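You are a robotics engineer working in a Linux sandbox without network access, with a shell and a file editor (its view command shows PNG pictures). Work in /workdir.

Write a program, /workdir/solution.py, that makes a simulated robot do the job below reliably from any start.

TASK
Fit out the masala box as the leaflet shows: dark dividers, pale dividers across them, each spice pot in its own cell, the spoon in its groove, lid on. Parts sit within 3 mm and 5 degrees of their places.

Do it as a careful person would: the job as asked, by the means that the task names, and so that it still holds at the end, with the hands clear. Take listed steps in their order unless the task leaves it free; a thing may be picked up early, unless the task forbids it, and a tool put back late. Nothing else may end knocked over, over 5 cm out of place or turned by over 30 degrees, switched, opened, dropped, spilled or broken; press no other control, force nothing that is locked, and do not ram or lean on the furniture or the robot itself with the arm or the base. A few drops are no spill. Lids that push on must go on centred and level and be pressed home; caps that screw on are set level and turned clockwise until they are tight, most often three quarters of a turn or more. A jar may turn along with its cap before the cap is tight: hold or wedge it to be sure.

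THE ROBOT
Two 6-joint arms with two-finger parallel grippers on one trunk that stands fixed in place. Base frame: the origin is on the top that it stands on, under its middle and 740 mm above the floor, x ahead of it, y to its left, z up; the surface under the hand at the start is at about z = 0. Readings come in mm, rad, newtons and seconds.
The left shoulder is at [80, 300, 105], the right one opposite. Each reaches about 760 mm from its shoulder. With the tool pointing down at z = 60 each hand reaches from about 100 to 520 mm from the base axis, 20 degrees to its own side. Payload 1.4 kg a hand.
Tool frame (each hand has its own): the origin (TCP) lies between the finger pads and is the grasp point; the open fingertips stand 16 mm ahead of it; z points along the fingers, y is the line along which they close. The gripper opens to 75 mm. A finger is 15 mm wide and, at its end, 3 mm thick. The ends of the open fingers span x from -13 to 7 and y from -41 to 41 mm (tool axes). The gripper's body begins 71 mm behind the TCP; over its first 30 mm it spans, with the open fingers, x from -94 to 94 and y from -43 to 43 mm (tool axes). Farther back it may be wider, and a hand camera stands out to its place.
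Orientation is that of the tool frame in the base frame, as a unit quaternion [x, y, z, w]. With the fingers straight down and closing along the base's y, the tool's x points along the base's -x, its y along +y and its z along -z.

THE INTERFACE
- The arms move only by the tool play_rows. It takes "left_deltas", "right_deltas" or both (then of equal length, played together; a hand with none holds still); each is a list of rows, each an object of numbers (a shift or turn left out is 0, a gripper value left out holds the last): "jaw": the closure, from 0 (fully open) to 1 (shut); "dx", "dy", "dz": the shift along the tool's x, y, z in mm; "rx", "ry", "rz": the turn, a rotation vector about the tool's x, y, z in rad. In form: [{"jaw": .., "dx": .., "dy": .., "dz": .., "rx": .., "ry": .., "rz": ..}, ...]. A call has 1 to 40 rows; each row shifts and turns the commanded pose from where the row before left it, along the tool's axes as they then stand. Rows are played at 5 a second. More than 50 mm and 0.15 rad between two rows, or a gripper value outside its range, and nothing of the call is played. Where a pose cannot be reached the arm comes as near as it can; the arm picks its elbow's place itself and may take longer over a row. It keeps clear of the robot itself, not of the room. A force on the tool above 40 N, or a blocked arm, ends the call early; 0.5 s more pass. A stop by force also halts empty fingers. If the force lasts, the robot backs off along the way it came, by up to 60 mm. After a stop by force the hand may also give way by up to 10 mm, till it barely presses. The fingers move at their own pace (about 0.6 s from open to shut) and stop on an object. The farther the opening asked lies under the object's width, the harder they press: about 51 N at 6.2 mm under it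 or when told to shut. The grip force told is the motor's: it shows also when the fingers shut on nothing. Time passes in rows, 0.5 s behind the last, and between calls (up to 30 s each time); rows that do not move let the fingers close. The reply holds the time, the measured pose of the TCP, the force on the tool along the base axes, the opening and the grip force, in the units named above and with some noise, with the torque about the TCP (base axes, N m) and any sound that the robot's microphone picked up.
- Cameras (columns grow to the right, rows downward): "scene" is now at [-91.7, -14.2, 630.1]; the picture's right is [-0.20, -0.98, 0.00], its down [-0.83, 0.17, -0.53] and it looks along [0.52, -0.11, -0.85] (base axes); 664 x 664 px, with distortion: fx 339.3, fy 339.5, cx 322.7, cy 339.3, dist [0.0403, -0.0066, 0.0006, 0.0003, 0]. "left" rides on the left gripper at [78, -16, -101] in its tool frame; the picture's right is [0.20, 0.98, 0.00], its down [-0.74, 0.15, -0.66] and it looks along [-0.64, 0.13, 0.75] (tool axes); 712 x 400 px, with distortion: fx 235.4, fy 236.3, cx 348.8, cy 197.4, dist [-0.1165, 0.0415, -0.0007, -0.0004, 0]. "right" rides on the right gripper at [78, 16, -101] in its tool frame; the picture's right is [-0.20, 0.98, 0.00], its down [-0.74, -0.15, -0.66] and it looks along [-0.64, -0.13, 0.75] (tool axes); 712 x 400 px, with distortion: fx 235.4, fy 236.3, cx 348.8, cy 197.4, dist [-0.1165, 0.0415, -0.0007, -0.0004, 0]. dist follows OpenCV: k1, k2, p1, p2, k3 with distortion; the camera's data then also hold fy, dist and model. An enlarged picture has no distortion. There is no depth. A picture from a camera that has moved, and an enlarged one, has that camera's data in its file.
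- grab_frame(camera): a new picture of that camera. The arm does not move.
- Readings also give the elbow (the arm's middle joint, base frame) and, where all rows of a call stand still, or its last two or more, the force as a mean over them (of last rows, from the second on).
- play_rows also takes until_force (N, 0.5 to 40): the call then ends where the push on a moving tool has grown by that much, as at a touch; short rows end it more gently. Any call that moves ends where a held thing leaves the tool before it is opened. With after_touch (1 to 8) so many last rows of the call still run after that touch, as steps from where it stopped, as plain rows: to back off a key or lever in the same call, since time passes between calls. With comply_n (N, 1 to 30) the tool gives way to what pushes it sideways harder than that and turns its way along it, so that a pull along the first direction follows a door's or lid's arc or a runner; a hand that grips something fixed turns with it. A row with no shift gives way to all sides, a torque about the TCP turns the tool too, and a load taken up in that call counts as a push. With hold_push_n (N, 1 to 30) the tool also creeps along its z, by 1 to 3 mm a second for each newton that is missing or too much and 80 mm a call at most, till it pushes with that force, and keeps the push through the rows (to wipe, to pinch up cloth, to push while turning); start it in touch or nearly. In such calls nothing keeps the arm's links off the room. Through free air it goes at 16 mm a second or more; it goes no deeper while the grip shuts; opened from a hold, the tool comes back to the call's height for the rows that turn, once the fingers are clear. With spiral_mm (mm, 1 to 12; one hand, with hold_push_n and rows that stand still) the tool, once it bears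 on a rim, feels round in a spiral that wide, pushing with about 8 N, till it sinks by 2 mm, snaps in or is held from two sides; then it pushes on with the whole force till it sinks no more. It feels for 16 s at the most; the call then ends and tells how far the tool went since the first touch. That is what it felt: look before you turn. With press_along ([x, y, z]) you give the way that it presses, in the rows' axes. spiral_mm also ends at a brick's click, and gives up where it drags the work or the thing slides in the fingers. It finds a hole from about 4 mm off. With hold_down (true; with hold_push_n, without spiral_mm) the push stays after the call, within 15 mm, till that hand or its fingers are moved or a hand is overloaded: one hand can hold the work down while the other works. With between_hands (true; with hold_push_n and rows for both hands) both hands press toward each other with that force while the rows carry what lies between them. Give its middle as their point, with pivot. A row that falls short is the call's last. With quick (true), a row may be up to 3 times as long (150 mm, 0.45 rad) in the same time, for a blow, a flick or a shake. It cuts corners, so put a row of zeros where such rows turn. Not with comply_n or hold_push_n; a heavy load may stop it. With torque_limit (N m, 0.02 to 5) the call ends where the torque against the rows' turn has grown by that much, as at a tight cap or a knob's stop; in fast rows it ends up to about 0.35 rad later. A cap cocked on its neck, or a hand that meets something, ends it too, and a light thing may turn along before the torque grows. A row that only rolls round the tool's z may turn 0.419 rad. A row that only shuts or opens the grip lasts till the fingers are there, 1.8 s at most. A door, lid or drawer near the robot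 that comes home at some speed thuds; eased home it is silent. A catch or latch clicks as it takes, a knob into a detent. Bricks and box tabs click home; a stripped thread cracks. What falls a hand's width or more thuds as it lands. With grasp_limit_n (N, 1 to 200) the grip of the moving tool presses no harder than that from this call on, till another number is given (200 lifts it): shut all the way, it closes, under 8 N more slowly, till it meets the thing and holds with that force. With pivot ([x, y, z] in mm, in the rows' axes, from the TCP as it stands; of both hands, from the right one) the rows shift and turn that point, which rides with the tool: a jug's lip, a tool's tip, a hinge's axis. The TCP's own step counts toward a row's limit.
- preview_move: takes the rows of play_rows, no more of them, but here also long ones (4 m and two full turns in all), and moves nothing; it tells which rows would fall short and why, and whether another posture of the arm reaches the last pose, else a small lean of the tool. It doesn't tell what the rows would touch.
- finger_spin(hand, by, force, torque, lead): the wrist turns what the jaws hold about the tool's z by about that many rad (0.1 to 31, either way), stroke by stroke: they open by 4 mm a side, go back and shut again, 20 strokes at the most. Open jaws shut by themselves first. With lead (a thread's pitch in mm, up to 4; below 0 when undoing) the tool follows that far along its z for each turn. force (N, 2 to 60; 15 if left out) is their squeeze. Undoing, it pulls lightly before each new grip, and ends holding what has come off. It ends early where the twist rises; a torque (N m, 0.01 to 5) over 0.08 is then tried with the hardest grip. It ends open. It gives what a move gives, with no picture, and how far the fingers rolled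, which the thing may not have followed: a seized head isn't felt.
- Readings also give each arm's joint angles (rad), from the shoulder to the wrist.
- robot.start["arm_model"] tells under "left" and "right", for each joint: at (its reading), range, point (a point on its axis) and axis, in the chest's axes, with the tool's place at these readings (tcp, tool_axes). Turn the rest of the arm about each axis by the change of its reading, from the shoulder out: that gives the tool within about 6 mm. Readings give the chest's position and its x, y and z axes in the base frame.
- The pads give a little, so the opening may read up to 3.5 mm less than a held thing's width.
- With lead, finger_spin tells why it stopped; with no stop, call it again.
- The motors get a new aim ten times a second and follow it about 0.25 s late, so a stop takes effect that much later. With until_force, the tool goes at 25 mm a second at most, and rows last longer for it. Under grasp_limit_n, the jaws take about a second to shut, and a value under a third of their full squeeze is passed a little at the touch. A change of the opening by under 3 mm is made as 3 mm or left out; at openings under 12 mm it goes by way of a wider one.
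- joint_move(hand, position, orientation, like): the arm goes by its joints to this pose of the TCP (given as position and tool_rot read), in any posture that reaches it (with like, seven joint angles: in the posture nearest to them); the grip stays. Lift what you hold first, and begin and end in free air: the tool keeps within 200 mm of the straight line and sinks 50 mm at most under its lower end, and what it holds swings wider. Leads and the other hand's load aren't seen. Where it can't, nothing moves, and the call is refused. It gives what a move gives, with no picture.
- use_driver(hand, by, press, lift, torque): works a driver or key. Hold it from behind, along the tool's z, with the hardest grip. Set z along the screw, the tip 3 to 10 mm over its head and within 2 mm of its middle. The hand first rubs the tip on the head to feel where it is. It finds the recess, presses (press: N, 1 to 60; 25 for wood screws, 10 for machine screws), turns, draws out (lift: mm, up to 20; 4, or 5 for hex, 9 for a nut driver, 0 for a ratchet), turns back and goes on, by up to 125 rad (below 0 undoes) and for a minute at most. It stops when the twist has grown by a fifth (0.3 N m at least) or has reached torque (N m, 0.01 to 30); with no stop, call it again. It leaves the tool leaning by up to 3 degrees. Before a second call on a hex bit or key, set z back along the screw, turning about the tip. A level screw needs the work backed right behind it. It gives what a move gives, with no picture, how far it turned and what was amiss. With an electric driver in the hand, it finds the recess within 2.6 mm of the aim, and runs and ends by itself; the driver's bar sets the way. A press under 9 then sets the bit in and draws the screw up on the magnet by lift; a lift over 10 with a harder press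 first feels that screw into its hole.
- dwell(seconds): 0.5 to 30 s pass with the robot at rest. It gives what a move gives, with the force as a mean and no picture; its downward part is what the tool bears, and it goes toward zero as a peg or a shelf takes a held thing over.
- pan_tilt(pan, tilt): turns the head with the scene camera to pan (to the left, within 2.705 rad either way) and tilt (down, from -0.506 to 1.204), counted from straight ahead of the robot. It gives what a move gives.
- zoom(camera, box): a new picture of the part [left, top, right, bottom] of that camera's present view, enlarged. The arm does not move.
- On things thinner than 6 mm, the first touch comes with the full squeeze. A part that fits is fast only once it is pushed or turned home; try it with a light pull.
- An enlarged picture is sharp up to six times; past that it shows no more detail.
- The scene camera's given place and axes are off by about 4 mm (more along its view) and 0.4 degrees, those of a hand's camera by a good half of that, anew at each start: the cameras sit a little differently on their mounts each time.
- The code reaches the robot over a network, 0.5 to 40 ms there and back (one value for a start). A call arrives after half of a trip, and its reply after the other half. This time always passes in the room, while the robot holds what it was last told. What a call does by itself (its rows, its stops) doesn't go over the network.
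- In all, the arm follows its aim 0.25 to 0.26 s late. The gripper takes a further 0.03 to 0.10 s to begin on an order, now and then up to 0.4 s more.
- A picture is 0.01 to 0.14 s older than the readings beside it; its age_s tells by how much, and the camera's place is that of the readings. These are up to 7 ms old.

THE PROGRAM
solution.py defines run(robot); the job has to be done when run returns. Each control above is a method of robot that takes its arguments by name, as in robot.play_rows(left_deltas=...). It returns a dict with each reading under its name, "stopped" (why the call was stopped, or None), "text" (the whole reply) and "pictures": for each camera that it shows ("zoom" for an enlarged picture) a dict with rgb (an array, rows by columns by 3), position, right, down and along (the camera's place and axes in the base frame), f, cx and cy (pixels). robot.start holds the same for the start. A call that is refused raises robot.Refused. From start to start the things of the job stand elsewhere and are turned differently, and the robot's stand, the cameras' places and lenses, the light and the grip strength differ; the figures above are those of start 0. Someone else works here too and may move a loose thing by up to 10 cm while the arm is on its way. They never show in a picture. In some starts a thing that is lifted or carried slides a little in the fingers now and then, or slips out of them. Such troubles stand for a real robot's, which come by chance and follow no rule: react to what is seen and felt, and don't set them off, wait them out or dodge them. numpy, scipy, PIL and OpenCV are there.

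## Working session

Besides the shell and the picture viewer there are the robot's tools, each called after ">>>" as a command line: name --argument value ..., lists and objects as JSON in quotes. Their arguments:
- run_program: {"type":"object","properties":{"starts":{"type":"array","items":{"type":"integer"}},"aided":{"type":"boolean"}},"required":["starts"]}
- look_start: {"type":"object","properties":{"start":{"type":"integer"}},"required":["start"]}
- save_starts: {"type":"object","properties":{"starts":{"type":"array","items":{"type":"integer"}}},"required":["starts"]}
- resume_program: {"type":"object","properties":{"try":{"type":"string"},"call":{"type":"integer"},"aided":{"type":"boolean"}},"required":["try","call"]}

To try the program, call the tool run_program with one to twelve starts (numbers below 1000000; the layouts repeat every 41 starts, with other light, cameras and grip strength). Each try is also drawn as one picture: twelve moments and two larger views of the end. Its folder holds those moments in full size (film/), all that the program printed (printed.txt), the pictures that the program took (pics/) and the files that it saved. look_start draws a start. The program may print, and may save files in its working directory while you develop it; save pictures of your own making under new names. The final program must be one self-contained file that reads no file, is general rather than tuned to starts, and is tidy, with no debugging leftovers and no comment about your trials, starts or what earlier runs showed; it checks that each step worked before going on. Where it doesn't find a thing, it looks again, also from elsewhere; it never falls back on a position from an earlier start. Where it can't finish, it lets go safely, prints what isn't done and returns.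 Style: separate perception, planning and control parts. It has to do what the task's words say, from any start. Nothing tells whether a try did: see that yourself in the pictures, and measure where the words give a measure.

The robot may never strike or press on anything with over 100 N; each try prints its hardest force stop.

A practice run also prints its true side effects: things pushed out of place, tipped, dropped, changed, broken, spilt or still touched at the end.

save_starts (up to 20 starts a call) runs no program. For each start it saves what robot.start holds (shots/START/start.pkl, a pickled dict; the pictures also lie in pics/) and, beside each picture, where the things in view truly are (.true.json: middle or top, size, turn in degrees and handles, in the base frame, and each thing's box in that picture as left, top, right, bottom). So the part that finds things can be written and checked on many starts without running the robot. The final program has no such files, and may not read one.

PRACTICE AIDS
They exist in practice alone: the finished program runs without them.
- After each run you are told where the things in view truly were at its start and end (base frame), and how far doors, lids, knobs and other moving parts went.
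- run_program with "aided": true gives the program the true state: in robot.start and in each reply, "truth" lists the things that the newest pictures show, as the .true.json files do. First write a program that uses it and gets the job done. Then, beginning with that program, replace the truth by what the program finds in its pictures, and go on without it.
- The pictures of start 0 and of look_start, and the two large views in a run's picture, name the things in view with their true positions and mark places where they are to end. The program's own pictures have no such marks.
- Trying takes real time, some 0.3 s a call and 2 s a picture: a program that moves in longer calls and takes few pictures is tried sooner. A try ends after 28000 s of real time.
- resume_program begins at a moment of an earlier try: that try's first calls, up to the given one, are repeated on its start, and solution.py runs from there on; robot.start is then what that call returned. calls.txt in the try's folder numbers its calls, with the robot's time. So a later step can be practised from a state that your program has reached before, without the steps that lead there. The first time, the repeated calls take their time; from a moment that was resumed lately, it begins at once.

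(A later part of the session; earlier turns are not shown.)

```bash
cd /workdir && cat dev/s/60_planning.py dev/s/70_control.py
```

```text
# ======================================================================================
# Planning
# ======================================================================================

@dataclass
class Handling:
    """How one kind of part is taken and set down."""

    width: float        # between the fingers
    top: float          # the height of what the fingers hold
    depth: float        # how far below that the fingertips go
    approach: float     # the opening on the way down to it
    release: float      # the opening that lets it go
    hover: float        # how far over its place it clears everything
    entry: float        # how far over its place it begins to go in
    play: float         # how well it is lined up before that
    seated: float       # how far over its place it may be let go
    grips: tuple        # the hand's headings on it, in degrees
    turns: tuple        # the turns that leave it looking the same
    off_centre: float = 0.0     # how far towards the camera it is held, so that its end is in view

    def grip(self, heading, tilt):
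        """The tool's pose in the part's frame."""
        R = pointing(heading, tilt)
        lowest = (np.array([(8, 0, FINGERTIP), (-5, 0, FINGERTIP)]) @ R[2]).min()
        middle = -rz(heading)[:, 0] * self.off_centre * (1 - 0.62 * max(0, tilt)) - R @ (0, 0, 9)
        return pose(R, (*middle[:2], self.top - self.depth - lowest))


ALL_ROUND, BOTH_WAYS = tuple(range(0, 360, 15)), (0, 180)
DIVIDER_HANDLING = Handling(4, DIVIDER_HEIGHT, 17, 22, 15, 38, 28, 1.1, 4.0, BOTH_WAYS, BOTH_WAYS, 12)
HANDLING = {"dark": DIVIDER_HANDLING, "pale": DIVIDER_HANDLING,
            "pot": Handling(50, POT_HEIGHT, 14, 75, 58, 50, 28, 1.6, 4.0, ALL_ROUND, ALL_ROUND),
            "spoon": Handling(9, 6, 7, 32, 15, 36, 14, 1.6, 5.0, BOTH_WAYS, (0,)),
            "lid": Handling(20, 56, 17, 50, 45, 36, 10, 1.2, 1.5, ALL_ROUND, BOTH_WAYS)}
PICK_HOVER = 48.0
TILTS = np.array([0, 8, 16, 23, 30, 36, 42, 47, 52, -10, -20, -30]) * DEG

HULLS = {"box": Shape([(-98, 98, -114, 114, 0, RIM)], step=50),
         "lid": Shape([(-98, 98, -114, 114, 0, 33)], drums=[(0, 0, 10, 33, 56)], step=50),
         "rack": Shape([(-88, 88, -50, 50, 0, 32)], step=50),
         "rest": Shape([(-56, 56, -15, 15, 0, 19)], step=50),
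         "leaflet": Shape([(0, 70, -210, 210, 0, 300)], step=50), "pot": POT}
MAST = Shape([(-150, -70, -45, 45, 0, 700)], drums=[(-60, 0, 60, 0, 60)], step=200)
ARM_FOOT = Shape([(-36, 36, -100, 100, 0, 20)], drums=[(5, 0, 55, 0, 150)], step=200)
BEYOND_TABLE = 75.0


def raised(T, height):
    return shift(z=height) @ T


def load_points(thing):
    """Points on a carried thing, in its own frame."""
    if thing.kind == "pot":
        return np.vstack([circle(POT_RADIUS, z, 10) for z in (0, 21, POT_HEIGHT)])
    low, high = HULLS.get(thing.kind, thing.shape).bounds
    steps = [np.linspace(low[i], high[i], 2 + int((high[i] - low[i]) / 25)) for i in (0, 1)]
    return grid(*steps, (0, min(high[2], 33)))


def centred(thing, place):
    """A thing's place in the tool's frame once the fingers have closed on it and squared it."""
    axis = place[:3, 2] if thing.kind in ("pot", "lid") else None
    if axis is None:
        across = place[:3, 1] * np.sign(place[1, 1])
        turn = rot(np.cross(across, (0, 1, 0)))
    else:
        turn = rot(np.cross(axis, axis * (1, 0, 1)))
    held = apply(place, (0, 0, HANDLING[thing.kind].top - 8))
    return pose(turn, held * (1, 0, 1)) @ shift(*-held) @ place


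def misfit(thing, at, place):
    """How far a thing's farthest point lies beside its place, and how high its highest foot stands over it."""
    off = inv(place) @ at
    if thing.kind == "pot":
        return np.hypot(*off[:2, 3]), off[2, 3] + POT_RADIUS * np.sin(lean_of(off))
    feet = grid(*thing.shape.bounds.T[:2], [0])
    moved = apply(off, feet) - feet
    return np.abs(moved[:, :2]).max(), moved[:, 2].max()


def in_place(thing, base, target):
    if thing.base is not base or not thing.known:
        return False
    for turn in HANDLING[thing.kind].turns:
        off = change(target @ flat(0, 0, turn * DEG), thing.place)
        if np.linalg.norm(off[:3]) < 3.2 and np.linalg.norm(off[3:5]) < 3 * DEG and abs(off[5]) < (8 if thing.kind == "pot" else 4) * DEG:
            return True
    return False


class Transfer:
    """One arm's way to take a thing and to set it down at target, a pose in the frame of base."""

    def __init__(self, cost, arm, grip, base, target):
        self.cost, self.arm, self.grip, self.base, self.target = cost, arm, grip, base, target

    @property
    def goal(self):
        return self.target if self.base is None else self.base.pose @ self.target


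class Planner:
    def __init__(self, world, arms):
        self.world, self.arms = world, arms

    # ---- room ----

    def _obstacles(self):
        """The things that stand in the way, each with a shape that covers it."""
        for thing in self.world.things:
            if thing.known and not isinstance(thing.base, Arm):
                if thing.kind in HULLS or thing.base is None:
                    yield thing, HULLS.get(thing.kind, thing.shape)

    def clearance(self, arm, stances, opening, load=None, touching=()):
        """The least gap to anything for each stance, a tool pose with its joints.

        The fingers may be in among the things given as touching. The other arm is taken to be parked.
        """
        fingers, body = finger_points(opening), body_balls(arm.hand)
        carried = np.zeros((0, 3)) if load is None else apply(load.place, load_points(load))
        hand = np.vstack([fingers, carried, body[:, :3]])
        links_at = np.array([arm_balls(arm.hand, q) for _, q in stances])
        points = np.concatenate([[apply(T, hand) for T, _ in stances], links_at[..., :3]], 1)
        radii = np.r_[np.zeros(len(fingers) + len(carried)), body[:, 3], links_at[0, :, 3]]
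        index = np.arange(len(radii))
        is_finger, is_link = index < len(fingers), index >= len(hand)
        flattened = points.reshape(-1, 3)

        def gaps_to(shape, T):
            return shape.distance(apply(inv(T), flattened)).reshape(points.shape[:2]) - radii

        gaps = np.where(is_finger & bool(touching), np.inf, points[..., 2] - radii)
        gaps = np.minimum(gaps, self.world.inside_table(flattened).reshape(gaps.shape) + BEYOND_TABLE - radii)
        gaps = np.minimum(gaps, gaps_to(MAST, np.eye(4)))
        for thing, hull in self._obstacles():
            gaps = np.minimum(gaps, np.where(is_finger & (thing in touching), np.inf, gaps_to(hull, thing.pose)))
        for other in self.arms.values():
            gaps = np.minimum(gaps, np.where(is_link & (other is arm), np.inf, gaps_to(ARM_FOOT, shift(*BASES[other.hand]))))
            if other is arm:
                balls, counted = links_at[:, None, :2], ~is_link
            else:
                body = body_balls(other.hand)
                body[:, :3] = apply(tool_at(other.hand, other.park), body[:, :3])
                balls, counted = np.vstack([arm_balls(other.hand, other.park), body])[None, None], True
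            between_balls = np.linalg.norm(points[:, :, None] - balls[..., :3], axis=-1) - balls[..., 3]
            gaps = np.minimum(gaps, np.where(counted, between_balls.min(2) - radii, np.inf))
        return gaps.min(1)

    def strain(self, arm, tools, hover, opening, touching):
        """What speaks against working at each of these tool poses and over it; infinite where it cannot be done."""
        costs, stances = np.full(len(tools), np.inf), {}
        for i, T in enumerate(tools):
            if joint_room(joints_for(arm.hand, T)) > -0.1:
                pair = [(at, arm.model.joints(at)) for at in (T, raised(T, hover))]
                if min(joint_room(q) for _, q in pair) > 0.03:
                    stances[i] = pair
        if stances:
            gaps = self.clearance(arm, sum(stances.values(), []), opening, touching=touching).reshape(-1, 2).min(1)
            for (i, pair), gap in zip(stances.items(), gaps):
                room, q = min(joint_room(q) for _, q in pair), pair[0][1]
                if gap > 2.5:
                    costs[i] = (25 * max(0, 0.18 - room) + 6 * max(0, 0.8 - q[2]) + 0.5 * max(0, 14 - gap)
                                + 0.4 * abs(q[5]) + abs(q[4]))
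        return costs

    # ---- which arm, which grip ----

    def _heading_costs(self, arm, thing, at, tilt, headings, hover, opening, touching):
        how = HANDLING[thing.kind]
        costs = self.strain(arm, [at @ how.grip(h * DEG, tilt) for h in headings], hover, opening, touching)
        return dict(zip(headings, costs))

    def transfers(self, thing, start, base, target, arms=None):
        """The best way for each arm that can take the thing from start to target, the best first."""
        how, best = HANDLING[thing.kind], {}
        goal = target if base is None else base.pose @ target
        for arm, tilt in itertools.product(arms or self.arms.values(), TILTS):
            slant = 0.1 * abs(tilt) / DEG + (0.1 * max(0, abs(tilt) / DEG - 25)) ** 2 + (tilt < 0)
            if arm in best and best[arm].cost < slant:
                continue
            picks = self._heading_costs(arm, thing, start, tilt, how.grips, PICK_HOVER, how.approach, (thing, thing.base))
            if min(picks.values()) == np.inf:
                continue
            places = self._heading_costs(arm, thing, goal, tilt, how.grips, how.hover + 10, how.release, (thing, base))
            cost, heading, turn = min((slant + picks[h] + places[(h + turn) % 360], h, turn)
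                                      for h in how.grips for turn in how.turns)
            if cost < (best[arm].cost if arm in best else np.inf):
                best[arm] = Transfer(cost, arm, how.grip(heading * DEG, tilt), base, target @ flat(0, 0, turn * DEG))
        return sorted(best.values(), key=lambda transfer: transfer.cost)

    def pairing(self, things, targets):
        """Gives each of some things that are alike the target that suits it."""
        def cost(thing, target):
            options = self.transfers(thing, thing.pose, self.world.box, target)
            return options[0].cost if options else 1e3
        return min((list(zip(things, order)) for order in itertools.permutations(targets)),
                   key=lambda pairs: sum(cost(*pair) for pair in pairs))

    def free_spots(self, thing):
        """Places on the table with room for this thing, those in reach of both arms first."""
        spots = grid(np.arange(130, 520, 35), np.arange(-560, 561, 35), [10])
        gaps = np.min([hull.distance(apply(inv(other.pose), spots)) for other, hull in self._obstacles() if other is not thing]
                      + [ARM_FOOT.distance(spots - base) - 50 for base in BASES.values()]
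                      + [self.world.inside_table(spots) - 30], 0) - np.linalg.norm(thing.shape.bounds[1, :2])
        spots, gaps = spots[gaps > 5], gaps[gaps > 5]
        order = np.argsort(np.hypot(spots[:, 0] - 230, 1.3 * spots[:, 1]) - 4 * np.minimum(gaps, 35))
        return [flat(x, y) for x, y, _ in spots[order]]

    def next_transfer(self, thing, base, target):
        """The transfer to make now: straight to the target, or first to a spot from where that is easier."""
        options = self.transfers(thing, thing.pose, base, target)
        if thing.kind == "pot" and (not options or options[0].cost > 13):
            for spot in self.free_spots(thing)[:6]:
                onward = self.transfers(thing, spot, base, target)
                first = onward and self.transfers(thing, thing.pose, None, spot)
                if first:
                    first[0].cost = max(first[0].cost, onward[0].cost) + 5
                    options.append(first[0])
        if not options:
            raise Trouble(f"no arm can bring the {thing.name} to its place")
        return min(options, key=lambda transfer: transfer.cost)

    # ---- ways ----

    def _way(self, arm, end, load, rise, pull):
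        """Stances from here to the joints given, lifted by rise and drawn in by pull on the way."""
        here, there = arm.pose, arm.model.true(end)
        count = int(max(np.abs(end - arm.q).max() / 0.1, (np.linalg.norm(there[:3, 3] - here[:3, 3]) + 2 * rise) / 25)) + 2
        lowest, stances = min(here[2, 3], there[2, 3]), []
        for part in np.linspace(0, 1, count + 1)[1:-1]:
            hump = min(1.0, 5 * min(part, 1 - part))
            along = part * part * (3 - 2 * part)
            q = arm.q + (end - arm.q) * along
            T = arm.model.true(q)
            if load is not None:
                up = (T @ load.place)[:3, 2]
                T[:3, :3] = rot(np.cross(up, (0, 0, 1)) * min(1.0, 2 * hump)) @ T[:3, :3]
            T[:3, 3] -= rz(q[0])[:, 0] * pull * hump
            T[2, 3] = max(T[2, 3], lowest + (max(here[2, 3], there[2, 3], lowest + rise) - lowest) * hump * (rise > 0))
            bent = arm.model.joints(T)
            q = np.clip(q if bent is None or np.abs(bent - q).max() > 1.2 else bent, JOINT_LOW + 0.02, JOINT_HIGH - 0.02)
            stances.append((arm.model.true(q), q))
        return [(here, arm.q), *stances, (there, end)]

    def route(self, arm, end):
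        """Joint angles along a clear way to these."""
        load = next(iter(self.world.on(arm)), None)
        best, most = None, -np.inf
        for rise, pull in ((0, 0), (25, 0), (55, 0), (25, 70), (100, 0), (70, 130), (70, -90), (170, 50), (170, -120)):
            stances = self._way(arm, end, load, rise, pull)
            gaps = self.clearance(arm, stances, max(arm.opening, 60 * (load is None)), load)
            from_start, to_end = ([np.linalg.norm(T[:3, 3] - stances[i][0][:3, 3]) for T, _ in stances] for i in (0, -1))
            wanted = np.minimum(18, np.minimum(gaps[0] + 0.15 * np.array(from_start), gaps[-1] + 0.15 * np.array(to_end)) - 3)
            spare = (gaps - wanted).min()
            if spare > most:
                best, most = stances, spare
            if spare >= 0:
                break
        if most < -12:
            raise Trouble(f"the {arm.hand} arm has no clear way")
        return [q for _, q in best[1:]]

    def viewpoints(self, arm, point):
        """Clear stances from which the hand's camera overlooks this point, with differing wrists."""
        way = point[:2] - BASES[arm.hand][:2]
        azimuth, far = np.arctan2(way[1], way[0]), np.hypot(*way)
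        for roll, height, back in ((0, 200, 110), (45, 150, 70), (-45, 150, 70), (0, 130, 60), (25, 230, 160)):
            for tilt in (12, 20, 30, 40):
                R = rz(azimuth) @ ry(-tilt * DEG) @ pointing(roll * DEG)
                ahead = rz(azimuth + 0.6 * roll * DEG)[:, 0] * (back + 2.5 * (tilt - 12))
                T = pose(R, BASES[arm.hand] + rz(azimuth)[:, 0] * np.clip(far, 330, 560) - ahead + (0, 0, height))
                q = arm.model.joints(T)
                if joint_room(q) > 0.05 and self.clearance(arm, [(T, q)], FULL_OPENING)[0] > 30:
                    yield q
                    break


# ======================================================================================
# Control
# ======================================================================================

def straight(start, end, step=30.0, turn=0.12):
    """Poses along a straight line, the last of them at its end."""
    way = change(start, end)
    count = int(max(np.linalg.norm(way[:3]) / step, np.linalg.norm(way[3:]) / turn)) + 1
    return [between(start, end, (i + 1) / count) for i in range(count)]


def offset_like(T, actual, wanted):
    """T, shifted and turned about its own origin as it takes to get from actual to wanted."""
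    return pose(wanted[:3, :3] @ actual[:3, :3].T @ T[:3, :3], T[:3, 3] + wanted[:3, 3] - actual[:3, 3])


class Hands:
    """Moves the arms. Tool poses are true ones, as far as the arms' models know them."""

    def __init__(self, robot, arms, planner):
        self.robot, self.arms, self.planner = robot, arms, planner

    def _take(self, reply):
        for arm in self.arms.values():
            arm.read(reply)
        return reply

    def play(self, arm, aims, jaw=None, **options):
        """Leads the commanded pose through these aims. Returns why that was stopped, or None."""
        for first in range(0, len(aims), 40):
            rows = []
            for aim in aims[first:first + 40]:
                rows.append(dict(zip(("dx", "dy", "dz", "rx", "ry", "rz"), change(arm.aim, aim).tolist())))
                arm.aim = aim
            if jaw is not None:
                rows[0]["jaw"] = float(jaw)
            self.reply = self._take(self.robot.play_rows(**{f"{arm.hand}_deltas": rows}, **options))
            if self.reply["stopped"] or "hold_push_n" in options:
                arm.aim, arm.aim_sure = arm.reading, False
                return self.reply["stopped"]
        return None

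    def _anchor(self, arm):
        """Makes the commanded pose a known one again; the hand must be in free air."""
        if not arm.aim_sure:
            aim = arm.reading
            try:
                self._take(self.robot.joint_move(hand=arm.hand, position=aim[:3, 3].tolist(),
                                                 orientation=Rotation.from_matrix(aim[:3, :3]).as_quat().tolist()))
                arm.aim, arm.aim_sure = aim, True
            except self.robot.Refused:
                arm.aim = aim

    def travel(self, arm, end, opening=None):
        """Takes the arm along a clear way to these joint angles."""
        for other in self.arms.values():
            if other is not arm and not other.parked and end is not arm.park:
                self.travel(other, other.park)
        self._anchor(arm)
        aims = [arm.aim]
        for q in self.planner.route(arm, end):
            aims += straight(aims[-1], tool_at(arm.hand, q), 45, 0.14)
        stopped = self.play(arm, aims[1:], None if opening is None else 1 - opening / FULL_OPENING)
        if stopped:
            raise Trouble(stopped)

    def travel_to(self, arm, tool, opening=None):
        end = arm.model.joints(tool)
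        if joint_room(end) < 0:
            raise Trouble(f"the {arm.hand} arm cannot get there")
        self.travel(arm, end, opening)

    def aim_for(self, arm, tool):
        """The command that brings the tool to this pose, if it trails its command as it does now."""
        return offset_like(arm.aim, arm.reading, arm.reading_at(tool))

    def go(self, arm, tool, step=20.0, **options):
        """Moves in a straight line. Returns why that was stopped, or None."""
        aims = straight(arm.aim, self.aim_for(arm, tool), step)
        return self.play(arm, aims + aims[-1:], **options)

    def settle(self, arm, tool, level=1.0, height=2.0, turn=0.5, tries=4):
        """Corrects until the readings put the tool this near to the pose, in mm and degrees."""
        for _ in range(tries):
            off = arm.pose[:3, 3] - tool[:3, 3]
            if np.hypot(*off[:2]) < level and abs(off[2]) < height and np.linalg.norm(change(arm.pose, tool)[3:]) < turn * DEG:
                return
            stopped = self.go(arm, tool)
            if stopped:
                raise Trouble(stopped)

    def wiggle(self, arm, aim, place, radius, turn):
        """Circles what the hand holds at this place in it, twisting it to and fro, and comes back."""
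        middle = aim @ place
        path = [flat(radius * np.cos(a), radius * np.sin(a), turn * np.sin(0.6 * a)) for a in np.arange(1, 13) * np.pi / 3]
        self.play(arm, [middle @ step @ inv(place) for step in path] + [aim])

    def jaws(self, arm, opening):
        self.play(arm, [arm.aim], 1 - opening / FULL_OPENING)
```

```bash
cd /workdir && cat dev/s/80_job.py dev/hook.py dev/mk.py dev/sm.py; cat dev/build.sh; ls dev dev/x shots
```

```text
# ======================================================================================
# The job
# ======================================================================================

class Job:
    # Sideways offsets for one try after another at putting a thing in, in units of its play.
    NUDGES = ((0, 0), (0, 0), (0.8, 0), (-0.8, 0))

    def __init__(self, robot):
        self.robot, self.world = robot, World()
        self.arms = {hand: Arm(hand, robot.start) for hand in HANDS}
        self.eyes = Eyes(robot, self.arms, self.world)
        self.planner = Planner(self.world, self.arms)
        self.hands = Hands(robot, self.arms, self.planner)

    # ---- getting to know the table ----

    def prepare(self):
        for arm in self.arms.values():
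            self.eyes.calibrate_mount(arm)
        self.eyes.survey(view=self.eyes.first_view)
        self.park()
        self.find(self.world.things)

    def park(self):
        for arm in sorted(self.arms.values(), key=lambda arm: arm.pose[2, 3]):
            if not arm.parked:
                self.hands.travel(arm, arm.park)

    def find(self, things):
        if not all(thing.known for thing in things):
            self.park()
            self.eyes.survey()
        for thing in things:
            if not thing.known:
                raise Trouble(f"the {thing.name} is nowhere to be seen")

    def calibrate(self, arm):
        if not arm.calibrated:
            done = 0
            for q in self.planner.viewpoints(arm, self.world.box.pose[:3, 3]):
                self.hands.travel(arm, q)
                done += self.eyes.calibrate_arm(arm)
                if done == 3:
                    break
            arm.calibrated = True

    def sight(self, arm, stand, view=None, slack=0.0):
        """Where the hand's camera sees a thing that stands on the table."""
        view = view or self.eyes.look(arm, stand)
        for more in (0, 4):
            seen = self.eyes.locate(arm, [view], stand, slack + more)
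            if seen is not None:
                return seen
        stand.put(None, None)
        raise Trouble(f"the {stand.name} is not where it was")

    # ---- taking ----

    def take(self, thing, transfer):
        arm, how = transfer.arm, HANDLING[thing.kind]
        stand, place = (thing, np.eye(4)) if thing.base is None else (thing.base, thing.place)
        self.hands.travel_to(arm, raised(thing.pose @ transfer.grip, PICK_HOVER), how.approach)
        at = self.sight(arm, stand) @ place
        self.hands.go(arm, raised(at @ transfer.grip, how.depth + 10))
        at = self.sight(arm, stand) @ place
        self.hands.settle(arm, raised(at @ transfer.grip, how.depth + 10), 1.5, 6, 1.5)
        self.hands.go(arm, at @ transfer.grip, 10)
        if arm.pose[2, 3] - (at @ transfer.grip)[2, 3] > 8:
            raise Trouble(f"the fingers do not get down to the {thing.name}")
        self.hands.settle(arm, at @ transfer.grip, 1.5, 1.8, 1.5, 3)
        self.hands.jaws(arm, 0)
        if abs(arm.opening - how.width + 1) > 3:
            raise Trouble(f"the fingers missed the {thing.name}")
        if thing.kind != "pot":
            at = self.sight(arm, stand, self.eyes.picture(arm)) @ place
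        thing.gripped = centred(thing, inv(arm.pose) @ at)
        thing.put(arm, thing.gripped)
        self.hands.go(arm, raised(arm.pose, PICK_HOVER), 12)
        self.check_grip(arm, thing)

    def check_grip(self, arm, thing):
        if arm.opening < 0.45 * HANDLING[thing.kind].width:
            thing.put(None, None)
            raise Trouble(f"the {thing.name} slipped out of the fingers")

    # ---- setting down ----

    def measure(self, thing, transfer, slack=0.0):
        """Finds how the thing sits in the hand; returns its place as the hand's camera sees that."""
        arm = transfer.arm
        self.check_grip(arm, thing)
        view = self.eyes.picture(arm)
        self.eyes.refine_held([view], arm, thing)
        return self.sight(arm, transfer.base, view, slack) @ transfer.target

    def line_up(self, thing, transfer, offset, play, tries=3):
        """Holds the thing at about this offset from its place; returns that place as the hand sees it."""
        for attempt in range(tries + 1):
            goal = self.measure(thing, transfer)
            beside, over = misfit(thing, thing.pose, goal @ offset)
            level = lean_of(inv(goal) @ thing.pose) < (2 if thing.kind in ("pot", "spoon") else 0.9) * DEG
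            log(f'   line {v6(inv(goal) @ thing.pose)} beside {beside:.1f}')
            if attempt == tries or beside < play and level and -4 < over < 5:
                return goal
            spare = np.clip(over, -2, 3) if attempt else 0
            self.hands.go(transfer.arm, goal @ offset @ shift(z=spare) @ inv(thing.place))

    def sink(self, thing, transfer, goal, height, limit):
        """Lowers the thing to this height over the goal, wiggling it if it stays above the limit.

        Returns its place as the hand then sees it, or None if it did not come down.
        """
        arm = transfer.arm
        home = self.hands.aim_for(arm, goal @ shift(z=(inv(goal) @ thing.pose)[2, 3]) @ inv(thing.place))
        down = raised(home, height - (inv(goal) @ thing.pose)[2, 3])
        self.hands.play(arm, straight(home, down, 3.0) + [down])
        for wiggles in (1, 2, 0):
            goal = self.measure(thing, transfer, 1.0)
            over = misfit(thing, thing.pose, goal)[1]
            log(f'   sink to {height}: over {over:.1f} limit {limit} off {v6(inv(goal) @ thing.pose)} F {arm.force}')
            if over < limit or not wiggles:
                return goal if over < limit else None
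            back = goal @ inv(grounded(inv(goal) @ thing.pose)) @ inv(goal)
            turn = 0 if thing.kind == "pot" else 0.4 * DEG * wiggles
            self.hands.wiggle(arm, raised(back @ arm.aim, -1.5), thing.place, 0.8 + 0.5 * wiggles, turn)

    def insert(self, thing, transfer):
        arm, how = transfer.arm, HANDLING[thing.kind]
        if how.hover > how.entry + 12:
            goal = self.line_up(thing, transfer, shift(z=how.hover + 8), 4, 2)
            self.hands.go(arm, goal @ shift(z=how.entry + 6) @ inv(thing.place), 8)
        for nudge in self.NUDGES:
            aside = shift(*np.multiply(nudge, how.play))
            goal = self.line_up(thing, transfer, aside @ shift(z=how.entry + 6), how.play)
            above = arm.aim
            goal = self.sink(thing, transfer, goal @ aside, how.entry - 7, how.entry - 2)
            if goal is not None and self.sink(thing, transfer, goal, -4, how.seated) is not None:
                return
            self.hands.play(arm, straight(arm.aim, above, 6) + [above])
        raise Trouble(f"the {thing.name} does not go in")

    def set_down(self, thing, transfer):
        arm, how = transfer.arm, HANDLING[thing.kind]
        self.hands.travel_to(arm, raised(transfer.goal @ inv(thing.place), how.hover + 10))
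        if transfer.base is None:
            self.hands.go(arm, raised(transfer.goal @ inv(thing.place), 12))
            self.hands.go(arm, raised(transfer.goal @ inv(thing.place), -3), 4)
        else:
            self.insert(thing, transfer)
        self.hands.jaws(arm, how.release)
        thing.put(transfer.base, transfer.target, 3.0)
        self.hands.go(arm, raised(arm.pose, PICK_HOVER), 12)
        if transfer.base is not None:
            self.inspect(arm, thing)

    def inspect(self, arm, thing):
        """Measures how a thing has come to lie in the box."""
        view = self.eyes.picture(arm)
        box = self.sight(arm, self.world.box, view, 1.0)
        seen = self.eyes.refine([view], thing, box @ thing.place, spread(1.5, (1.5, 1.5, 0.01 if thing.kind == "pot" else 1.5)))
        if seen is None:
            raise Trouble(f"the {thing.name} does not show in its place")
        log(f'   inspect {thing.name} {v6(inv(box @ thing.place) @ seen)}')
        thing.put(self.world.box, inv(box) @ seen)

    def back_off(self):
        for arm in self.arms.values():
            if arm.pose[2, 3] < 100:
                held = self.world.on(arm)
                if not held and arm.opening < 12:
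                    self.hands.jaws(arm, 22)
                self.hands.play(arm, straight(arm.aim, raised(arm.aim, 100 - arm.pose[2, 3]), 12))

    def bring(self, thing, target):
        box, transfer, troubles = self.world.box, None, 0
        while not in_place(thing, box, target):
            try:
                self.find([box, thing])
                if not isinstance(thing.base, Arm):
                    transfer = self.planner.next_transfer(thing, box, target)
                    self.calibrate(transfer.arm)
                    self.take(thing, transfer)
                self.set_down(thing, transfer)
                troubles += 0.5
            except Trouble:
                troubles += 1
                self.back_off()
                if troubles > 1:
                    raise
            if troubles > 3:
                raise Trouble(f"the {thing.name} does not stay in its place")

    def steps(self):
        world = self.world
        for kind, slots in SLOTS.items():
            yield from self.planner.pairing([divider for divider in world.dividers if divider.kind == kind], slots)
        for colour, cell in CELLS.items():
            yield world.pots[colour], cell
        yield world.spoon, GROOVE
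        yield world.lid, LID_ON


def run(robot):
    job = Job(robot)
    job.prepare()
    for thing, target in job.steps():
        checkpoint(job, thing.name)
        job.bring(thing, target)
    job.park()


# ---------------------------------- development harness ----------------------------------
import pickle, io, base64, time, traceback, sys, zlib
np.set_printoptions(precision=1, suppress=True, linewidth=200)
_LOG = []; _N = [0]; _JOB = [None]; _FITN = [0]; _SAVEFITS = [True]; _TRUTH = [None]
def log(*a):
    s = ' '.join(str(x) for x in a); _LOG.append(s)
def say(*a):
    log(*a); print(*a)
def v6(T):
    return np.r_[T[:3, 3], rotvec(T[:3, :3]) / DEG]
def xyz(T): return np.r_[T[:3, 3], yaw_of(T) / DEG, lean_of(T) / DEG]
_REC = []
class Proxy:
    def __init__(s, r): s._r = r; s.start = r.start; s.Refused = r.Refused
    def __getattr__(s, name):
        f = getattr(s._r, name)
        def call(**k):
            _N[0] += 1
            try: r = f(**k)
            except s._r.Refused as e:
                log(f'#{_N[0]} {name} REFUSED {e}'); raise
            if r.get('truth'): _TRUTH[0] = r['truth']
            o = f"#{_N[0]} t={r.get('clock', 0):.1f} {name} "
            if name == 'play_rows':
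                h = 'left' if 'left_deltas' in k else 'right'; rows = k[h + '_deltas']
                o += f"{h[0]} n={len(rows)} jaw={[round(x['jaw'],2) for x in rows if 'jaw' in x]} {dict((a,b) for a,b in k.items() if 'deltas' not in a) or ''} p={np.array(r[h+'_position'])} F={np.array(r[h+'_ft_force'])} op={r[h+'_opening']} g={r[h+'_grasp_force']}"
            elif name in ('zoom', 'grab_frame'): o += str(list(k.values()))
            if r.get('stopped'): o += ' STOPPED ' + str(r['stopped'])
            t = r.get('text', '')
            extra = [l for l in t.split('\n') if l and not any(l.startswith(p) for p in ('left_', 'right_', 'clock', 'chest', 'head pan', 'left joints allow', 'right joints allow'))]
            if name not in ('zoom', 'grab_frame') and extra: o += ' TXT ' + ' | '.join(extra)[:400]
            log(o)
            _REC.append((_N[0], name, k, {a: b for a, b in r.items() if a not in ('pictures', 'arm_model')}))
            return r
        return call
def _gam(im, g=0.6): return (255 * (im / 255.) ** g).astype(np.uint8)
def _draw(fit, k):
    v = fit.views[k]; im = _gam(np.clip(np.exp(v.logs) - 8, 0, 255)); im[v.covered > 0] //= 2
    st = fit.random.bit_generator.state
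    for p in fit._edges(v, 1500)[1]: cv2.circle(im, tuple((p * 16).astype(int)), 8, (0, 255, 0), -1, cv2.LINE_AA, 4)
    fit.random.bit_generator.state = st
    return im
_fit_init = Fit.__init__
_NAMES = {id(v): k for k, v in list(globals().items()) if isinstance(v, Shape)}
def _fit(s, views, parts, guess, cov, others=(), starts=120):
    _fit_init(s, views, parts, guess, cov, others, starts); _FITN[0] += 1
    nm = _NAMES.get(id(parts[0][0]), 'fing') + (f'+{len(parts)-1}' if len(parts) > 1 else '')
    log(f'   fit{_FITN[0]} {nm} sc={s.score:.2f} n={s.count} moved={v6(inv(guess) @ s.pose)} at={xyz(s.pose)}')
    if len(parts) == 1 and _JOB[0] is not None:
        t = [t for t in _JOB[0].world.things if t.shape is parts[0][0] and isinstance(t.base, Arm)]
        b = truth('wooden masala box')
        if t and b:
            c = apply(s.pose, (0, 0, parts[0][0].bounds[:, 2].mean())); key = t[0].name.split()[0] if t[0].kind != 'lid' else 'lid'
            tt = min(truth(key) or [None], key=lambda x: x and np.linalg.norm(np.subtract(x['centre'], c)))
            if tt: _LOG[-1] += f" err(rel box)={c - _JOB[0].world.box.pose[:3, 3] - (np.subtract(tt['centre'], b[0]['centre']) + (0, 0, 17))} tilt {tt['tilt']}"
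    if _SAVEFITS[0] and starts != 30:
        ims = [_draw(s, k) for k in range(len(views))]
        if len({i.shape[1] for i in ims}) == 1: cv2.imwrite(f'f{_FITN[0]:04d}_{nm}.jpg', np.vstack(ims)[:, :, ::-1], [1, 80])
Fit.__init__ = _fit
def _trace(cls, name):
    f = getattr(cls, name)
    def g(s, *a, **k):
        log(f'>> {name} ' + ' '.join(getattr(x, 'name', getattr(x, 'hand', '')) if not isinstance(x, Transfer) else f'[{x.arm.hand} tilt {np.degrees(np.arcsin(-x.grip[2,0])):.0f} cost {x.cost:.1f}]' for x in a))
        return f(s, *a, **k)
    setattr(cls, name, g)
for _n, _f in list(vars(Job).items()):
    if callable(_f) and not _n.startswith('_') and _n not in ('measure', 'steps', 'sight', 'check_grip', 'sink', 'find', 'line_up'): _trace(Job, _n)
_jinit = Job.__init__
def _ji(s, r): _JOB[0] = s; _jinit(s, r)
Job.__init__ = _ji
_tinit = Trouble.__init__
def _tr(s, *a): log('!! TROUBLE', *a); _tinit(s, *a)
Trouble.__init__ = _tr
_SH = {k: v for k, v in list(globals().items()) if isinstance(v, Shape)}
class _P(pickle.Pickler):
    def persistent_id(s, o):
        if isinstance(o, Proxy): return 'robot'
        if isinstance(o, Shape): return _NAMES.get(id(o))
        if isinstance(o, (View, Fit)): return 'none'
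        if isinstance(o, type) and o.__module__ == Job.__module__: return 'cls:' + o.__name__
class _U(pickle.Unpickler):
    def persistent_load(s, i):
        if i == 'robot': return s.robot
        if i == 'none': return None
        return globals()[i[4:]] if i.startswith('cls:') else _SH[i]
def checkpoint(job, tag=''):
    b = io.BytesIO(); _P(b).dump(job); open(f'state_{_N[0]}.bin', 'wb').write(b.getvalue()); log(f'== checkpoint call {_N[0]} {tag}')
def restore(robot, text, n):
    u = _U(io.BytesIO(zlib.decompress(base64.b64decode(text)))); u.robot = robot; _N[0] = n; _JOB[0] = u.load(); return _JOB[0]
def truth(name):
    return [t for t in (_TRUTH[0] or []) if name in t['name']]
_run = run
def run(robot):
    t0 = time.time(); r = Proxy(robot)
    try: globals().get('experiment', _run)(r)
    except BaseException: say(traceback.format_exc()[-900:])
    open('log.txt', 'w').write('\n'.join(_LOG) + '\n'); pickle.dump(_REC, open('rec.pkl', 'wb'))
    print(f'calls {_N[0]} real {time.time() - t0:.0f}s')
# usage: mk.py [experiment.py] [run_dir call]   -> writes /workdir/solution.py (development build)
import sys,glob,base64,zlib
src=''.join(open(f).read() for f in sorted(glob.glob('/workdir/dev/s/*.py')))
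open('/workdir/dev/sol.py','w').write(src)
out=src+open('/workdir/dev/hook.py').read()
if len(sys.argv)>1: out+='\n'+open(sys.argv[1]).read()
if len(sys.argv)>3:
    b=open(f'/workdir/runs/{sys.argv[2]}/state_{sys.argv[3]}.bin','rb').read()
    out+=f"\nSTATE={base64.b64encode(zlib.compress(b)).decode()!r},{sys.argv[3]}\n"
compile(out,'s','exec');open('/workdir/solution.py','w').write(out)
# compact summary of runs
import sys,re,glob
for pat in sys.argv[1:]:
  for d in sorted(glob.glob(f'/workdir/runs/{pat}*')):
    try: L=open(d+'/log.txt').read().split('\n')
    except Exception: print(d,'no log');continue
    o=d.split('/')[-1]+': '
    for l in L:
        if l.startswith('== check'): w=l.split();o+=f' |{w[4] if len(w)>4 else ""}@{w[3]} '
        elif l.startswith('>> take'): m=re.search(r'\[(\w)\w+ tilt (\S+)',l);o+=m[1]+m[2]+' '
        elif l.startswith('   line'): o+='.'
        elif l.startswith('   sink'): m=re.search(r'over (\S+) limit (\S+)',l);o+='v' if float(m[1])<float(m[2]) else 'x'
        elif l.startswith('   SLID'): o+='S'
        elif l.startswith('!!'): o+='{'+l[11:]+'}'
        elif 'STOPPED' in l: o+='{STOP '+l.split('STOPPED')[1][:60]+'}'
        elif ' TXT ' in l: o+='{'+l.split(' TXT ')[1][:70]+'}'
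    print(o)
#!/bin/sh
cd /workdir/dev; cat s/*.py > sol.py
dev:
C8.pkl
a.png
b.png
base.py
build.sh
cam.py
dims.py
fing.py
fit0.py
hook.py
kin0.py
m1.png
m2.png
mk.py
mont.py
res1.pkl
res2.pkl
s
sm.py
sol.py
summ.py
t1.py
t2.py
t3.py
t4.py
tile.py
tl.py
tt.py
u1.py
u2.py
u3.py
u4.py
u5.py
u6.py
u7.py
u8.py
u9.py
v1.py
v2.py
v3.py
v4.py
x

dev/x:
e2.py
e3.py
e4.py
e5.py
j1.py
j2.py

shots:
0
1
10
11
12
13
14
15
16
17
18
19
2
20
21
22
23
24
25
26
27
28
29
3
30
31
32
33
34
35
36
37
38
39
4
5
6
7
8
9
```

```bash
cd /workdir && python3 dev/sm.py 014; ls runs/014_start0 | grep -v '^f0' | head -40; cat runs/014_start0/printed.txt | head -60; grep -n -A70 '== checkpoint call .* lid' runs/014_start0/log.txt | cut -c1-220 | head -120
```

```text
014_start0:  |dark@23 l30 ....xxvv |dark@58 r30 ...vv |pale@86 r23 ....xxx.vv |pale@117 r16 ...xvv |yellow@141 r16 ..vv |red@160 r8 S..vv |green@180 r0 .S..vv |black@200 l30 ...Svv |white@223 r30 ...Svvr8 ..vv |brown@267 r16 ...vv |orange@287 l16 ...vv |pink@310 r8 S...vv |beige@335 r16 ..vv |spoon@356 r0 ....vv |lid@381 r8 ....vxxx.vxxx.vxSxx....vxxx{the lid does not go in}...vxxx..vx
014_start8:  |dark@29 l30 ....xxvv |dark@62 l16 {the divider rack is not where it was}{the dark divider is nowhere to be seen}
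calls.txt
film
film.png
log.txt
pics
printed.txt
rec.pkl
solution.py
state_117.bin
state_141.bin
state_160.bin
state_180.bin
state_200.bin
state_223.bin
state_23.bin
state_267.bin
state_287.bin
state_310.bin
state_335.bin
state_356.bin
state_381.bin
state_58.bin
state_86.bin
calls 469 real 734s
925:== checkpoint call 381 lid
926->> bring lid 
927->> calibrate right
928->> take lid [right tilt 8 cost 1.1]
929-#382 t=487.5 play_rows r n=24 jaw=[0.33]  p=[ 428.8 -430.   105.1] F=[-4.6  3.4  0. ] op=50.0 g=0.1
930-#383 t=0.0 grab_frame ['right']
931-   fit338 LID sc=0.65 n=758 moved=[-1.7 -1.3  1.2 -0.2  0.1  0.4] at=[ 427.2 -427.1    1.2   15.7    0.3]
932-#384 t=488.8 play_rows r n=3 jaw=[]  p=[ 428.  -432.1   87.7] F=[0.9 0.5 0.6] op=50.0 g=0.1
933-#385 t=0.0 grab_frame ['right']
934-   fit339 LID sc=0.66 n=735 moved=[ 0.6 -0.2  0.3 -0.5  0.2 -0.2] at=[ 427.8 -427.1    0.3   15.6    0.5]
935-#386 t=490.4 play_rows r n=5 jaw=[]  p=[ 426.9 -432.9   58.3] F=[0.1 1.2 1. ] op=50.0 g=0.0
936-#387 t=491.3 play_rows r n=1 jaw=[1.0]  p=[ 427.  -432.2   57.6] F=[ 0.4 -0.6  1. ] op=20.9 g=51.0
937-#388 t=0.0 grab_frame ['right']
938-   fit340 LID sc=0.65 n=650 moved=[-2.3 -0.   0.8 -0.5  0.3  0.1] at=[ 425.6 -427.7    0.8   15.7    0.6]
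939-#389 t=493.1 play_rows r n=6 jaw=[]  p=[ 426.1 -431.4   92.7] F=[-0.4  0.  -4.4] op=20.9 g=51.0
940->> set_down lid [right tilt 8 cost 1.1]
941-#390 t=496.7 play_rows r n=15 jaw=[]  p=[ 369.2 -157.8  119.2] F=[-5.6 -2.2 -5.9] op=20.9 g=51.3
942->> insert lid [right tilt 8 cost 1.1]
943-#391 t=0.0 grab_frame ['right']
944-   fit341 LID sc=0.69 n=649 moved=[-0.9 -0.5  0.2 -0.3  0.5 -0.1] at=[ 372.5 -154.9   63.    89.2    1.2] err(rel box)=[-0.3  0.4  0.5] tilt 1
945-   fit342 LID sc=0.70 n=649 moved=[-0.9 -0.5  0.2 -0.3  0.6 -0.1] at=[ 372.4 -154.8   63.    89.2    1.2] err(rel box)=[-0.3  0.5  0.5] tilt 1
946-   fit343 BOX+14 sc=0.54 n=1500 moved=[-0.2 -0.9  0.2 -0.   0.  -0. ] at=[ 373.2 -153.6    0.2  -90.5    0.1]
947-   line [-1.2  0.8 38.8  0.7  1.  -0.2] beside 1.7
948-#392 t=498.0 play_rows r n=2 jaw=[]  p=[ 369.2 -157.5  122.5] F=[-0.1 -0.7 -4.3] op=20.9 g=51.0
949-#393 t=0.0 grab_frame ['right']
950-   fit344 LID sc=0.68 n=650 moved=[-0.9 -0.5  0.3 -0.3  0.5 -0.1] at=[ 372.9 -154.    66.3   89.5    0.4] err(rel box)=[ 0.8 -0.2  0.8] tilt 0
951-   fit345 LID sc=0.68 n=650 moved=[-0.9 -0.5  0.3 -0.3  0.6 -0.1] at=[ 372.9 -153.9   66.3   89.5    0.4] err(rel box)=[ 0.8 -0.1  0.8] tilt 0
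952-   fit346 BOX+14 sc=0.54 n=1500 moved=[-0.1  0.1  0.2 -0.   0.1 -0. ] at=[ 373.3 -153.5    0.2  -90.6    0.1]
953-   line [-0.4  0.5 42.1  0.2  0.4  0.1] beside 0.6
954-#394 t=499.9 play_rows r n=5 jaw=[]  p=[ 368.3 -158.1   98.4] F=[ 2.3  0.8 -1.8] op=20.9 g=51.5
955-#395 t=0.0 grab_frame ['right']
956-   fit347 LID sc=0.68 n=643 moved=[-0.9 -0.5  0.3 -0.3  0.6 -0.1] at=[ 372.1 -154.2   42.2   89.6    0.1] err(rel box)=[ 0.8 -1.7  0.7] tilt 0
957-   fit348 LID sc=0.68 n=643 moved=[-0.9 -0.5  0.3 -0.3  0.6 -0.1] at=[ 372.1 -154.2   42.2   89.6    0.1] err(rel box)=[ 0.8 -1.7  0.7] tilt 0
958-   fit349 BOX+14 sc=0.53 n=1500 moved=[ 1.4  0.1 -0.1 -0.   0.  -0.3] at=[ 373.4 -155.    -0.1  -90.9    0.1]
959-   line [ 0.8  1.3 18.3 -0.  -0.1  0.5] beside 2.2
960-#396 t=501.3 play_rows r n=2 jaw=[]  p=[ 369.7 -158.4   98. ] F=[-0.5  1.1 -2.8] op=20.9 g=51.0
961-#397 t=0.0 grab_frame ['right']
962-   fit350 LID sc=0.70 n=649 moved=[-0.9 -0.5  0.3 -0.3  0.6 -0.1] at=[ 373.8 -154.2   41.8   89.3    0.4] err(rel box)=[ 1.2 -0.4  0.3] tilt 0
963-   fit351 LID sc=0.70 n=649 moved=[-0.9 -0.5  0.3 -0.3  0.6 -0.1] at=[ 373.8 -154.2   41.8   89.3    0.4] err(rel box)=[ 1.2 -0.4  0.3] tilt 0
964-   fit352 BOX+14 sc=0.52 n=1500 moved=[-0.3  0.2 -0.  -0.   0.1 -0.1] at=[ 373.6 -154.6   -0.   -90.9    0.1]
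965-   line [ 0.4 -0.2 17.8 -0.3 -0.3  0.2] beside 0.9
966-#398 t=503.4 play_rows r n=6 jaw=[]  p=[ 370.3 -158.9   85.3] F=[ 7.   4.7 -1. ] op=20.9 g=50.9
967-#399 t=0.0 grab_frame ['right']
968-   fit353 LID sc=0.73 n=519 moved=[-0.9 -0.6  0.4 -0.4  0.5 -0.1] at=[ 374.4 -154.8   29.2   89.     0.5] err(rel box)=[ 0.7 -0.4  0.7] tilt 1
969-   fit354 LID sc=0.73 n=519 moved=[-0.9 -0.6  0.4 -0.4  0.5 -0.1] at=[ 374.4 -154.8   29.2   89.     0.5] err(rel box)=[ 0.7 -0.4  0.7] tilt 1
970-   fit355 BOX+14 sc=0.51 n=1500 moved=[ 0.3 -0.2 -0.5 -0.   0.   0.1] at=[ 373.4 -154.9   -0.5  -90.8    0. ]
971-   sink to 3: over 7.1 limit 8 off [ 0.1 -1.   5.7 -0.4 -0.3 -0.2] F [ 7.   4.7 -1. ]
972-#400 t=505.3 play_rows r n=5 jaw=[]  p=[ 369.9 -158.    81.1] F=[6.6 2.5 4.5] op=20.9 g=50.8
973-#401 t=0.0 grab_frame ['right']
974-   fit356 LID sc=0.75 n=517 moved=[-1.  -0.2  0.4  0.   0.6 -0. ] at=[ 373.6 -154.2   25.    89.2    0.2] err(rel box)=[0.3 0.6 0.5] tilt 0
975-   fit357 LID sc=0.74 n=517 moved=[-1.  -0.2  0.4  0.   0.6 -0. ] at=[ 373.6 -154.1   25.    89.1    0.2] err(rel box)=[0.3 0.7 0.5] tilt 0
976-   fit358 BOX+14 sc=0.53 n=1500 moved=[-1.  -0.5 -0.4 -0.   0.   0.1] at=[ 372.9 -153.9   -0.4  -90.7    0. ]
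977-   sink to -4: over 1.8 limit 1.5 off [-0.3 -0.7  1.4  0.1 -0.1 -0.1] F [6.6 2.5 4.5]
978-#402 t=508.8 play_rows r n=13 jaw=[]  p=[ 369.5 -157.6   80.8] F=[ 0.  -0.1  2.6] op=20.9 g=50.8
979-#403 t=0.0 grab_frame ['right']
980-   fit359 LID sc=0.74 n=520 moved=[-1.1  0.1  0.4  0.5  0.7  0. ] at=[ 373.4 -153.8   24.7   89.3    0.1] err(rel box)=[0.4 0.1 0.2] tilt 0
981-   fit360 LID sc=0.74 n=521 moved=[-1.1  0.1  0.4  0.5  0.8  0. ] at=[ 373.3 -153.8   24.7   89.3    0.1] err(rel box)=[0.4 0.1 0.2] tilt 0
982-   fit361 BOX+14 sc=0.53 n=1500 moved=[-0.3 -0.4 -0.6 -0.1 -0.   0.2] at=[ 372.6 -153.5   -0.6  -90.6    0.1]
983-   sink to -4: over 1.5 limit 1.5 off [-0.2 -0.7  1.3  0.  -0.1 -0.2] F [ 0.  -0.1  2.6]
984-#404 t=512.2 play_rows r n=13 jaw=[]  p=[ 369.8 -158.7   80.7] F=[-5.6 -1.4  0. ] op=20.9 g=50.5
985-#405 t=0.0 grab_frame ['right']
986-   fit362 LID sc=0.72 n=522 moved=[-1.2  0.2  0.4  0.7  0.8  0.1] at=[ 373.6 -154.8   24.6   89.1    0.3] err(rel box)=[ 1.1 -1.4  0.1] tilt 0
987-   fit363 LID sc=0.73 n=523 moved=[-1.2  0.3  0.4  0.7  0.8  0.1] at=[ 373.5 -154.8   24.7   89.1    0.3] err(rel box)=[ 1.  -1.3  0.2] tilt 0
988-   fit364 BOX+14 sc=0.53 n=1500 moved=[ 1.   0.3 -0.7 -0.1  0.  -0.2] at=[ 372.9 -154.5   -0.7  -90.8    0.1]
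989-   sink to -4: over 1.8 limit 1.5 off [-0.3 -0.7  1.3  0.1 -0.1 -0.1] F [-5.6 -1.4  0. ]
990-#406 t=514.3 play_rows r n=6 jaw=[]  p=[ 370.4 -158.4   95. ] F=[-0.4  0.  -3.6] op=20.9 g=50.8
991-#407 t=0.0 grab_frame ['right']
992-   fit365 LID sc=0.70 n=641 moved=[-1.2  0.1  0.2  0.7  0.9 -0. ] at=[ 374.  -154.6   38.8   89.2    0.6] err(rel box)=[ 1.4 -0.   0.3] tilt 1
993-   fit366 LID sc=0.70 n=640 moved=[-1.2  0.2  0.3  0.8  1.  -0. ] at=[ 373.9 -154.5   38.8   89.2    0.7] err(rel box)=[1.3 0.  0.3] tilt 1
994-   fit367 BOX+14 sc=0.51 n=1500 moved=[-0.4  0.6 -0.  -0.   0.1 -0.1] at=[ 373.4 -154.2   -0.   -90.9    0.1]
995-   line [-0.3 -0.5 14.8  0.6  0.1  0. ] beside 0.5
```

```bash
cd /workdir && cat dev/tt.py dev/u7.py; cat shots/8/*.true.json | head -80; ls shots/8 shots/8/*
```

```text
import pickle,time,sys,json
from sol import *
np.set_printoptions(precision=2,suppress=True,linewidth=170)
def gam(im,g=0.6): return (255*(im/255.)**g).astype(np.uint8)
def save(n,im): cv2.imwrite(n,im[:,:,::-1])
def logs(run):
    L=pickle.load(open(run+'/e.pkl','rb'));o=[]
    for e in L[1:]:
        for c,p in e[1].get('pictures',{}).items():
            o.append(dict(p=p,cam=e[1].get('cam',c),tag=e[0],read=e[3],truth=e[1].get('truth')))
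    return L[0][1],o
def reading(r,h): return pose(Rotation.from_quat(r[h+'_tool_rot']).as_matrix(),r[h+'_position'])
def draw(fit,k=0,sc=1,col=(0,255,0),im=None):
    v=fit.views[k]
    if im is None:
        im=gam(np.clip(np.exp(v.logs)-8,0,255));im[v.covered>0]//=2
        im=cv2.resize(im,None,fx=sc,fy=sc,interpolation=cv2.INTER_CUBIC)
    for p in fit._edges(v,3000)[1]: cv2.circle(im,tuple((((p+.5)*sc-.5)*16).astype(int)),12,col,-1,cv2.LINE_AA,4)
    return im
def tile(ims,n,size=None):
    H=max(i.shape[0] for i in ims);W=max(i.shape[1] for i in ims);o=np.zeros((H*((len(ims)+n-1)//n),W*n,3),np.uint8)
    for k,i in enumerate(ims): o[k//n*H:k//n*H+i.shape[0],k%n*W:k%n*W+i.shape[1]]=i
    return o if size is None else cv2.resize(o,None,fx=size,fy=size,interpolation=cv2.INTER_AREA)
def xyz(T): return np.r_[T[:3,3],yaw_of(T)/DEG,lean_of(T)/DEG]
from tt import *
# feasibility of all transfers on the true layouts
def truth(s):
    T={}
    for c in ['scene','left','right']:
        for t in json.load(open(f'../shots/{s}/pics/000_{c}.true.json'))['things']: T[(t['name'],tuple(t['centre']))]=t
    return list(T.values())
class R: pass
def world_of(s):
    st=pickle.load(open(f'../shots/{s}/start.pkl','rb'));r=R();r.start=st
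    arms={h:Arm(h,st) for h in HANDS};W=World();E=Eyes(r,arms,W);tr=truth(s)
    for t in tr:
        n=t['name'];X=flat(*t['centre'][:2],t['yaw']*DEG)
        if 'pot' in n: W.pots[n.split()[0]].put(None,X)
        elif n.startswith('wooden masala'): W.box.put(None,X)
        elif 'lid' in n: W.lid.put(None,X)
        elif n.startswith('little wooden'): W.rest.put(None,X)
    d=[t for t in tr if t['name'] in('dark divider','pale divider')]
    if len(d)==4:
        c=np.mean([t['centre'] for t in d],0);X=flat(*c[:2],d[0]['yaw']*DEG)
        if apply(inv(X),[t for t in d if 'dark' in t['name']][0]['centre'])[1]<0: X=X@flat(0,0,np.pi)
        W.rack.put(None,X)
    E._search(None,E.first_view,W.leaflet,E.brightness)
    return W,arms,E
if __name__=='__main__':
  for s in [int(a) for a in sys.argv[1:]] or range(40):
    W,arms,E=world_of(s);P=Planner(W,arms);t0=time.time();o=f'{s}: '+('' if W.leaflet.known else 'NOLEAF ')+' '.join('%.0f'%P.clearance(a,[(tool_at(a.hand,a.park),a.park)],75)[0] for a in arms.values())+' | '
    jobs=[(d,SLOTS[d.kind][i%2]) for i,d in enumerate(W.dividers)]+[(W.pots[c],CELLS[c]) for c in CELLS]+[(W.spoon,GROOVE),(W.lid,LID_ON)]
    for th,tg in jobs:
        if not th.known: o+='? ';continue
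        for k in range(3):
            try: t=P.next_transfer(th,W.box,tg)
            except Trouble: o+='XXX';break
            o+=f"{t.arm.hand[0]}{np.degrees(np.arcsin(-t.grip[2,0])):.0f}"+(f"({t.cost:.0f})" if t.cost>9 else '')
            th.put(t.base,t.target)
            if t.base is not None: break
            o+='>'
        th.put(W.box,tg);o+=' '
    print(o,'%.0fs'%(time.time()-t0),flush=True)
shots/8/start.pkl

shots/8:
pics
start.pkl

shots/8/pics:
000_left.json
000_left.png
000_left.true.json
000_right.json
000_right.png
000_right.true.json
000_scene.json
000_scene.png
000_scene.true.jsoncat: 'shots/8/*.true.json': No such file or directory
```

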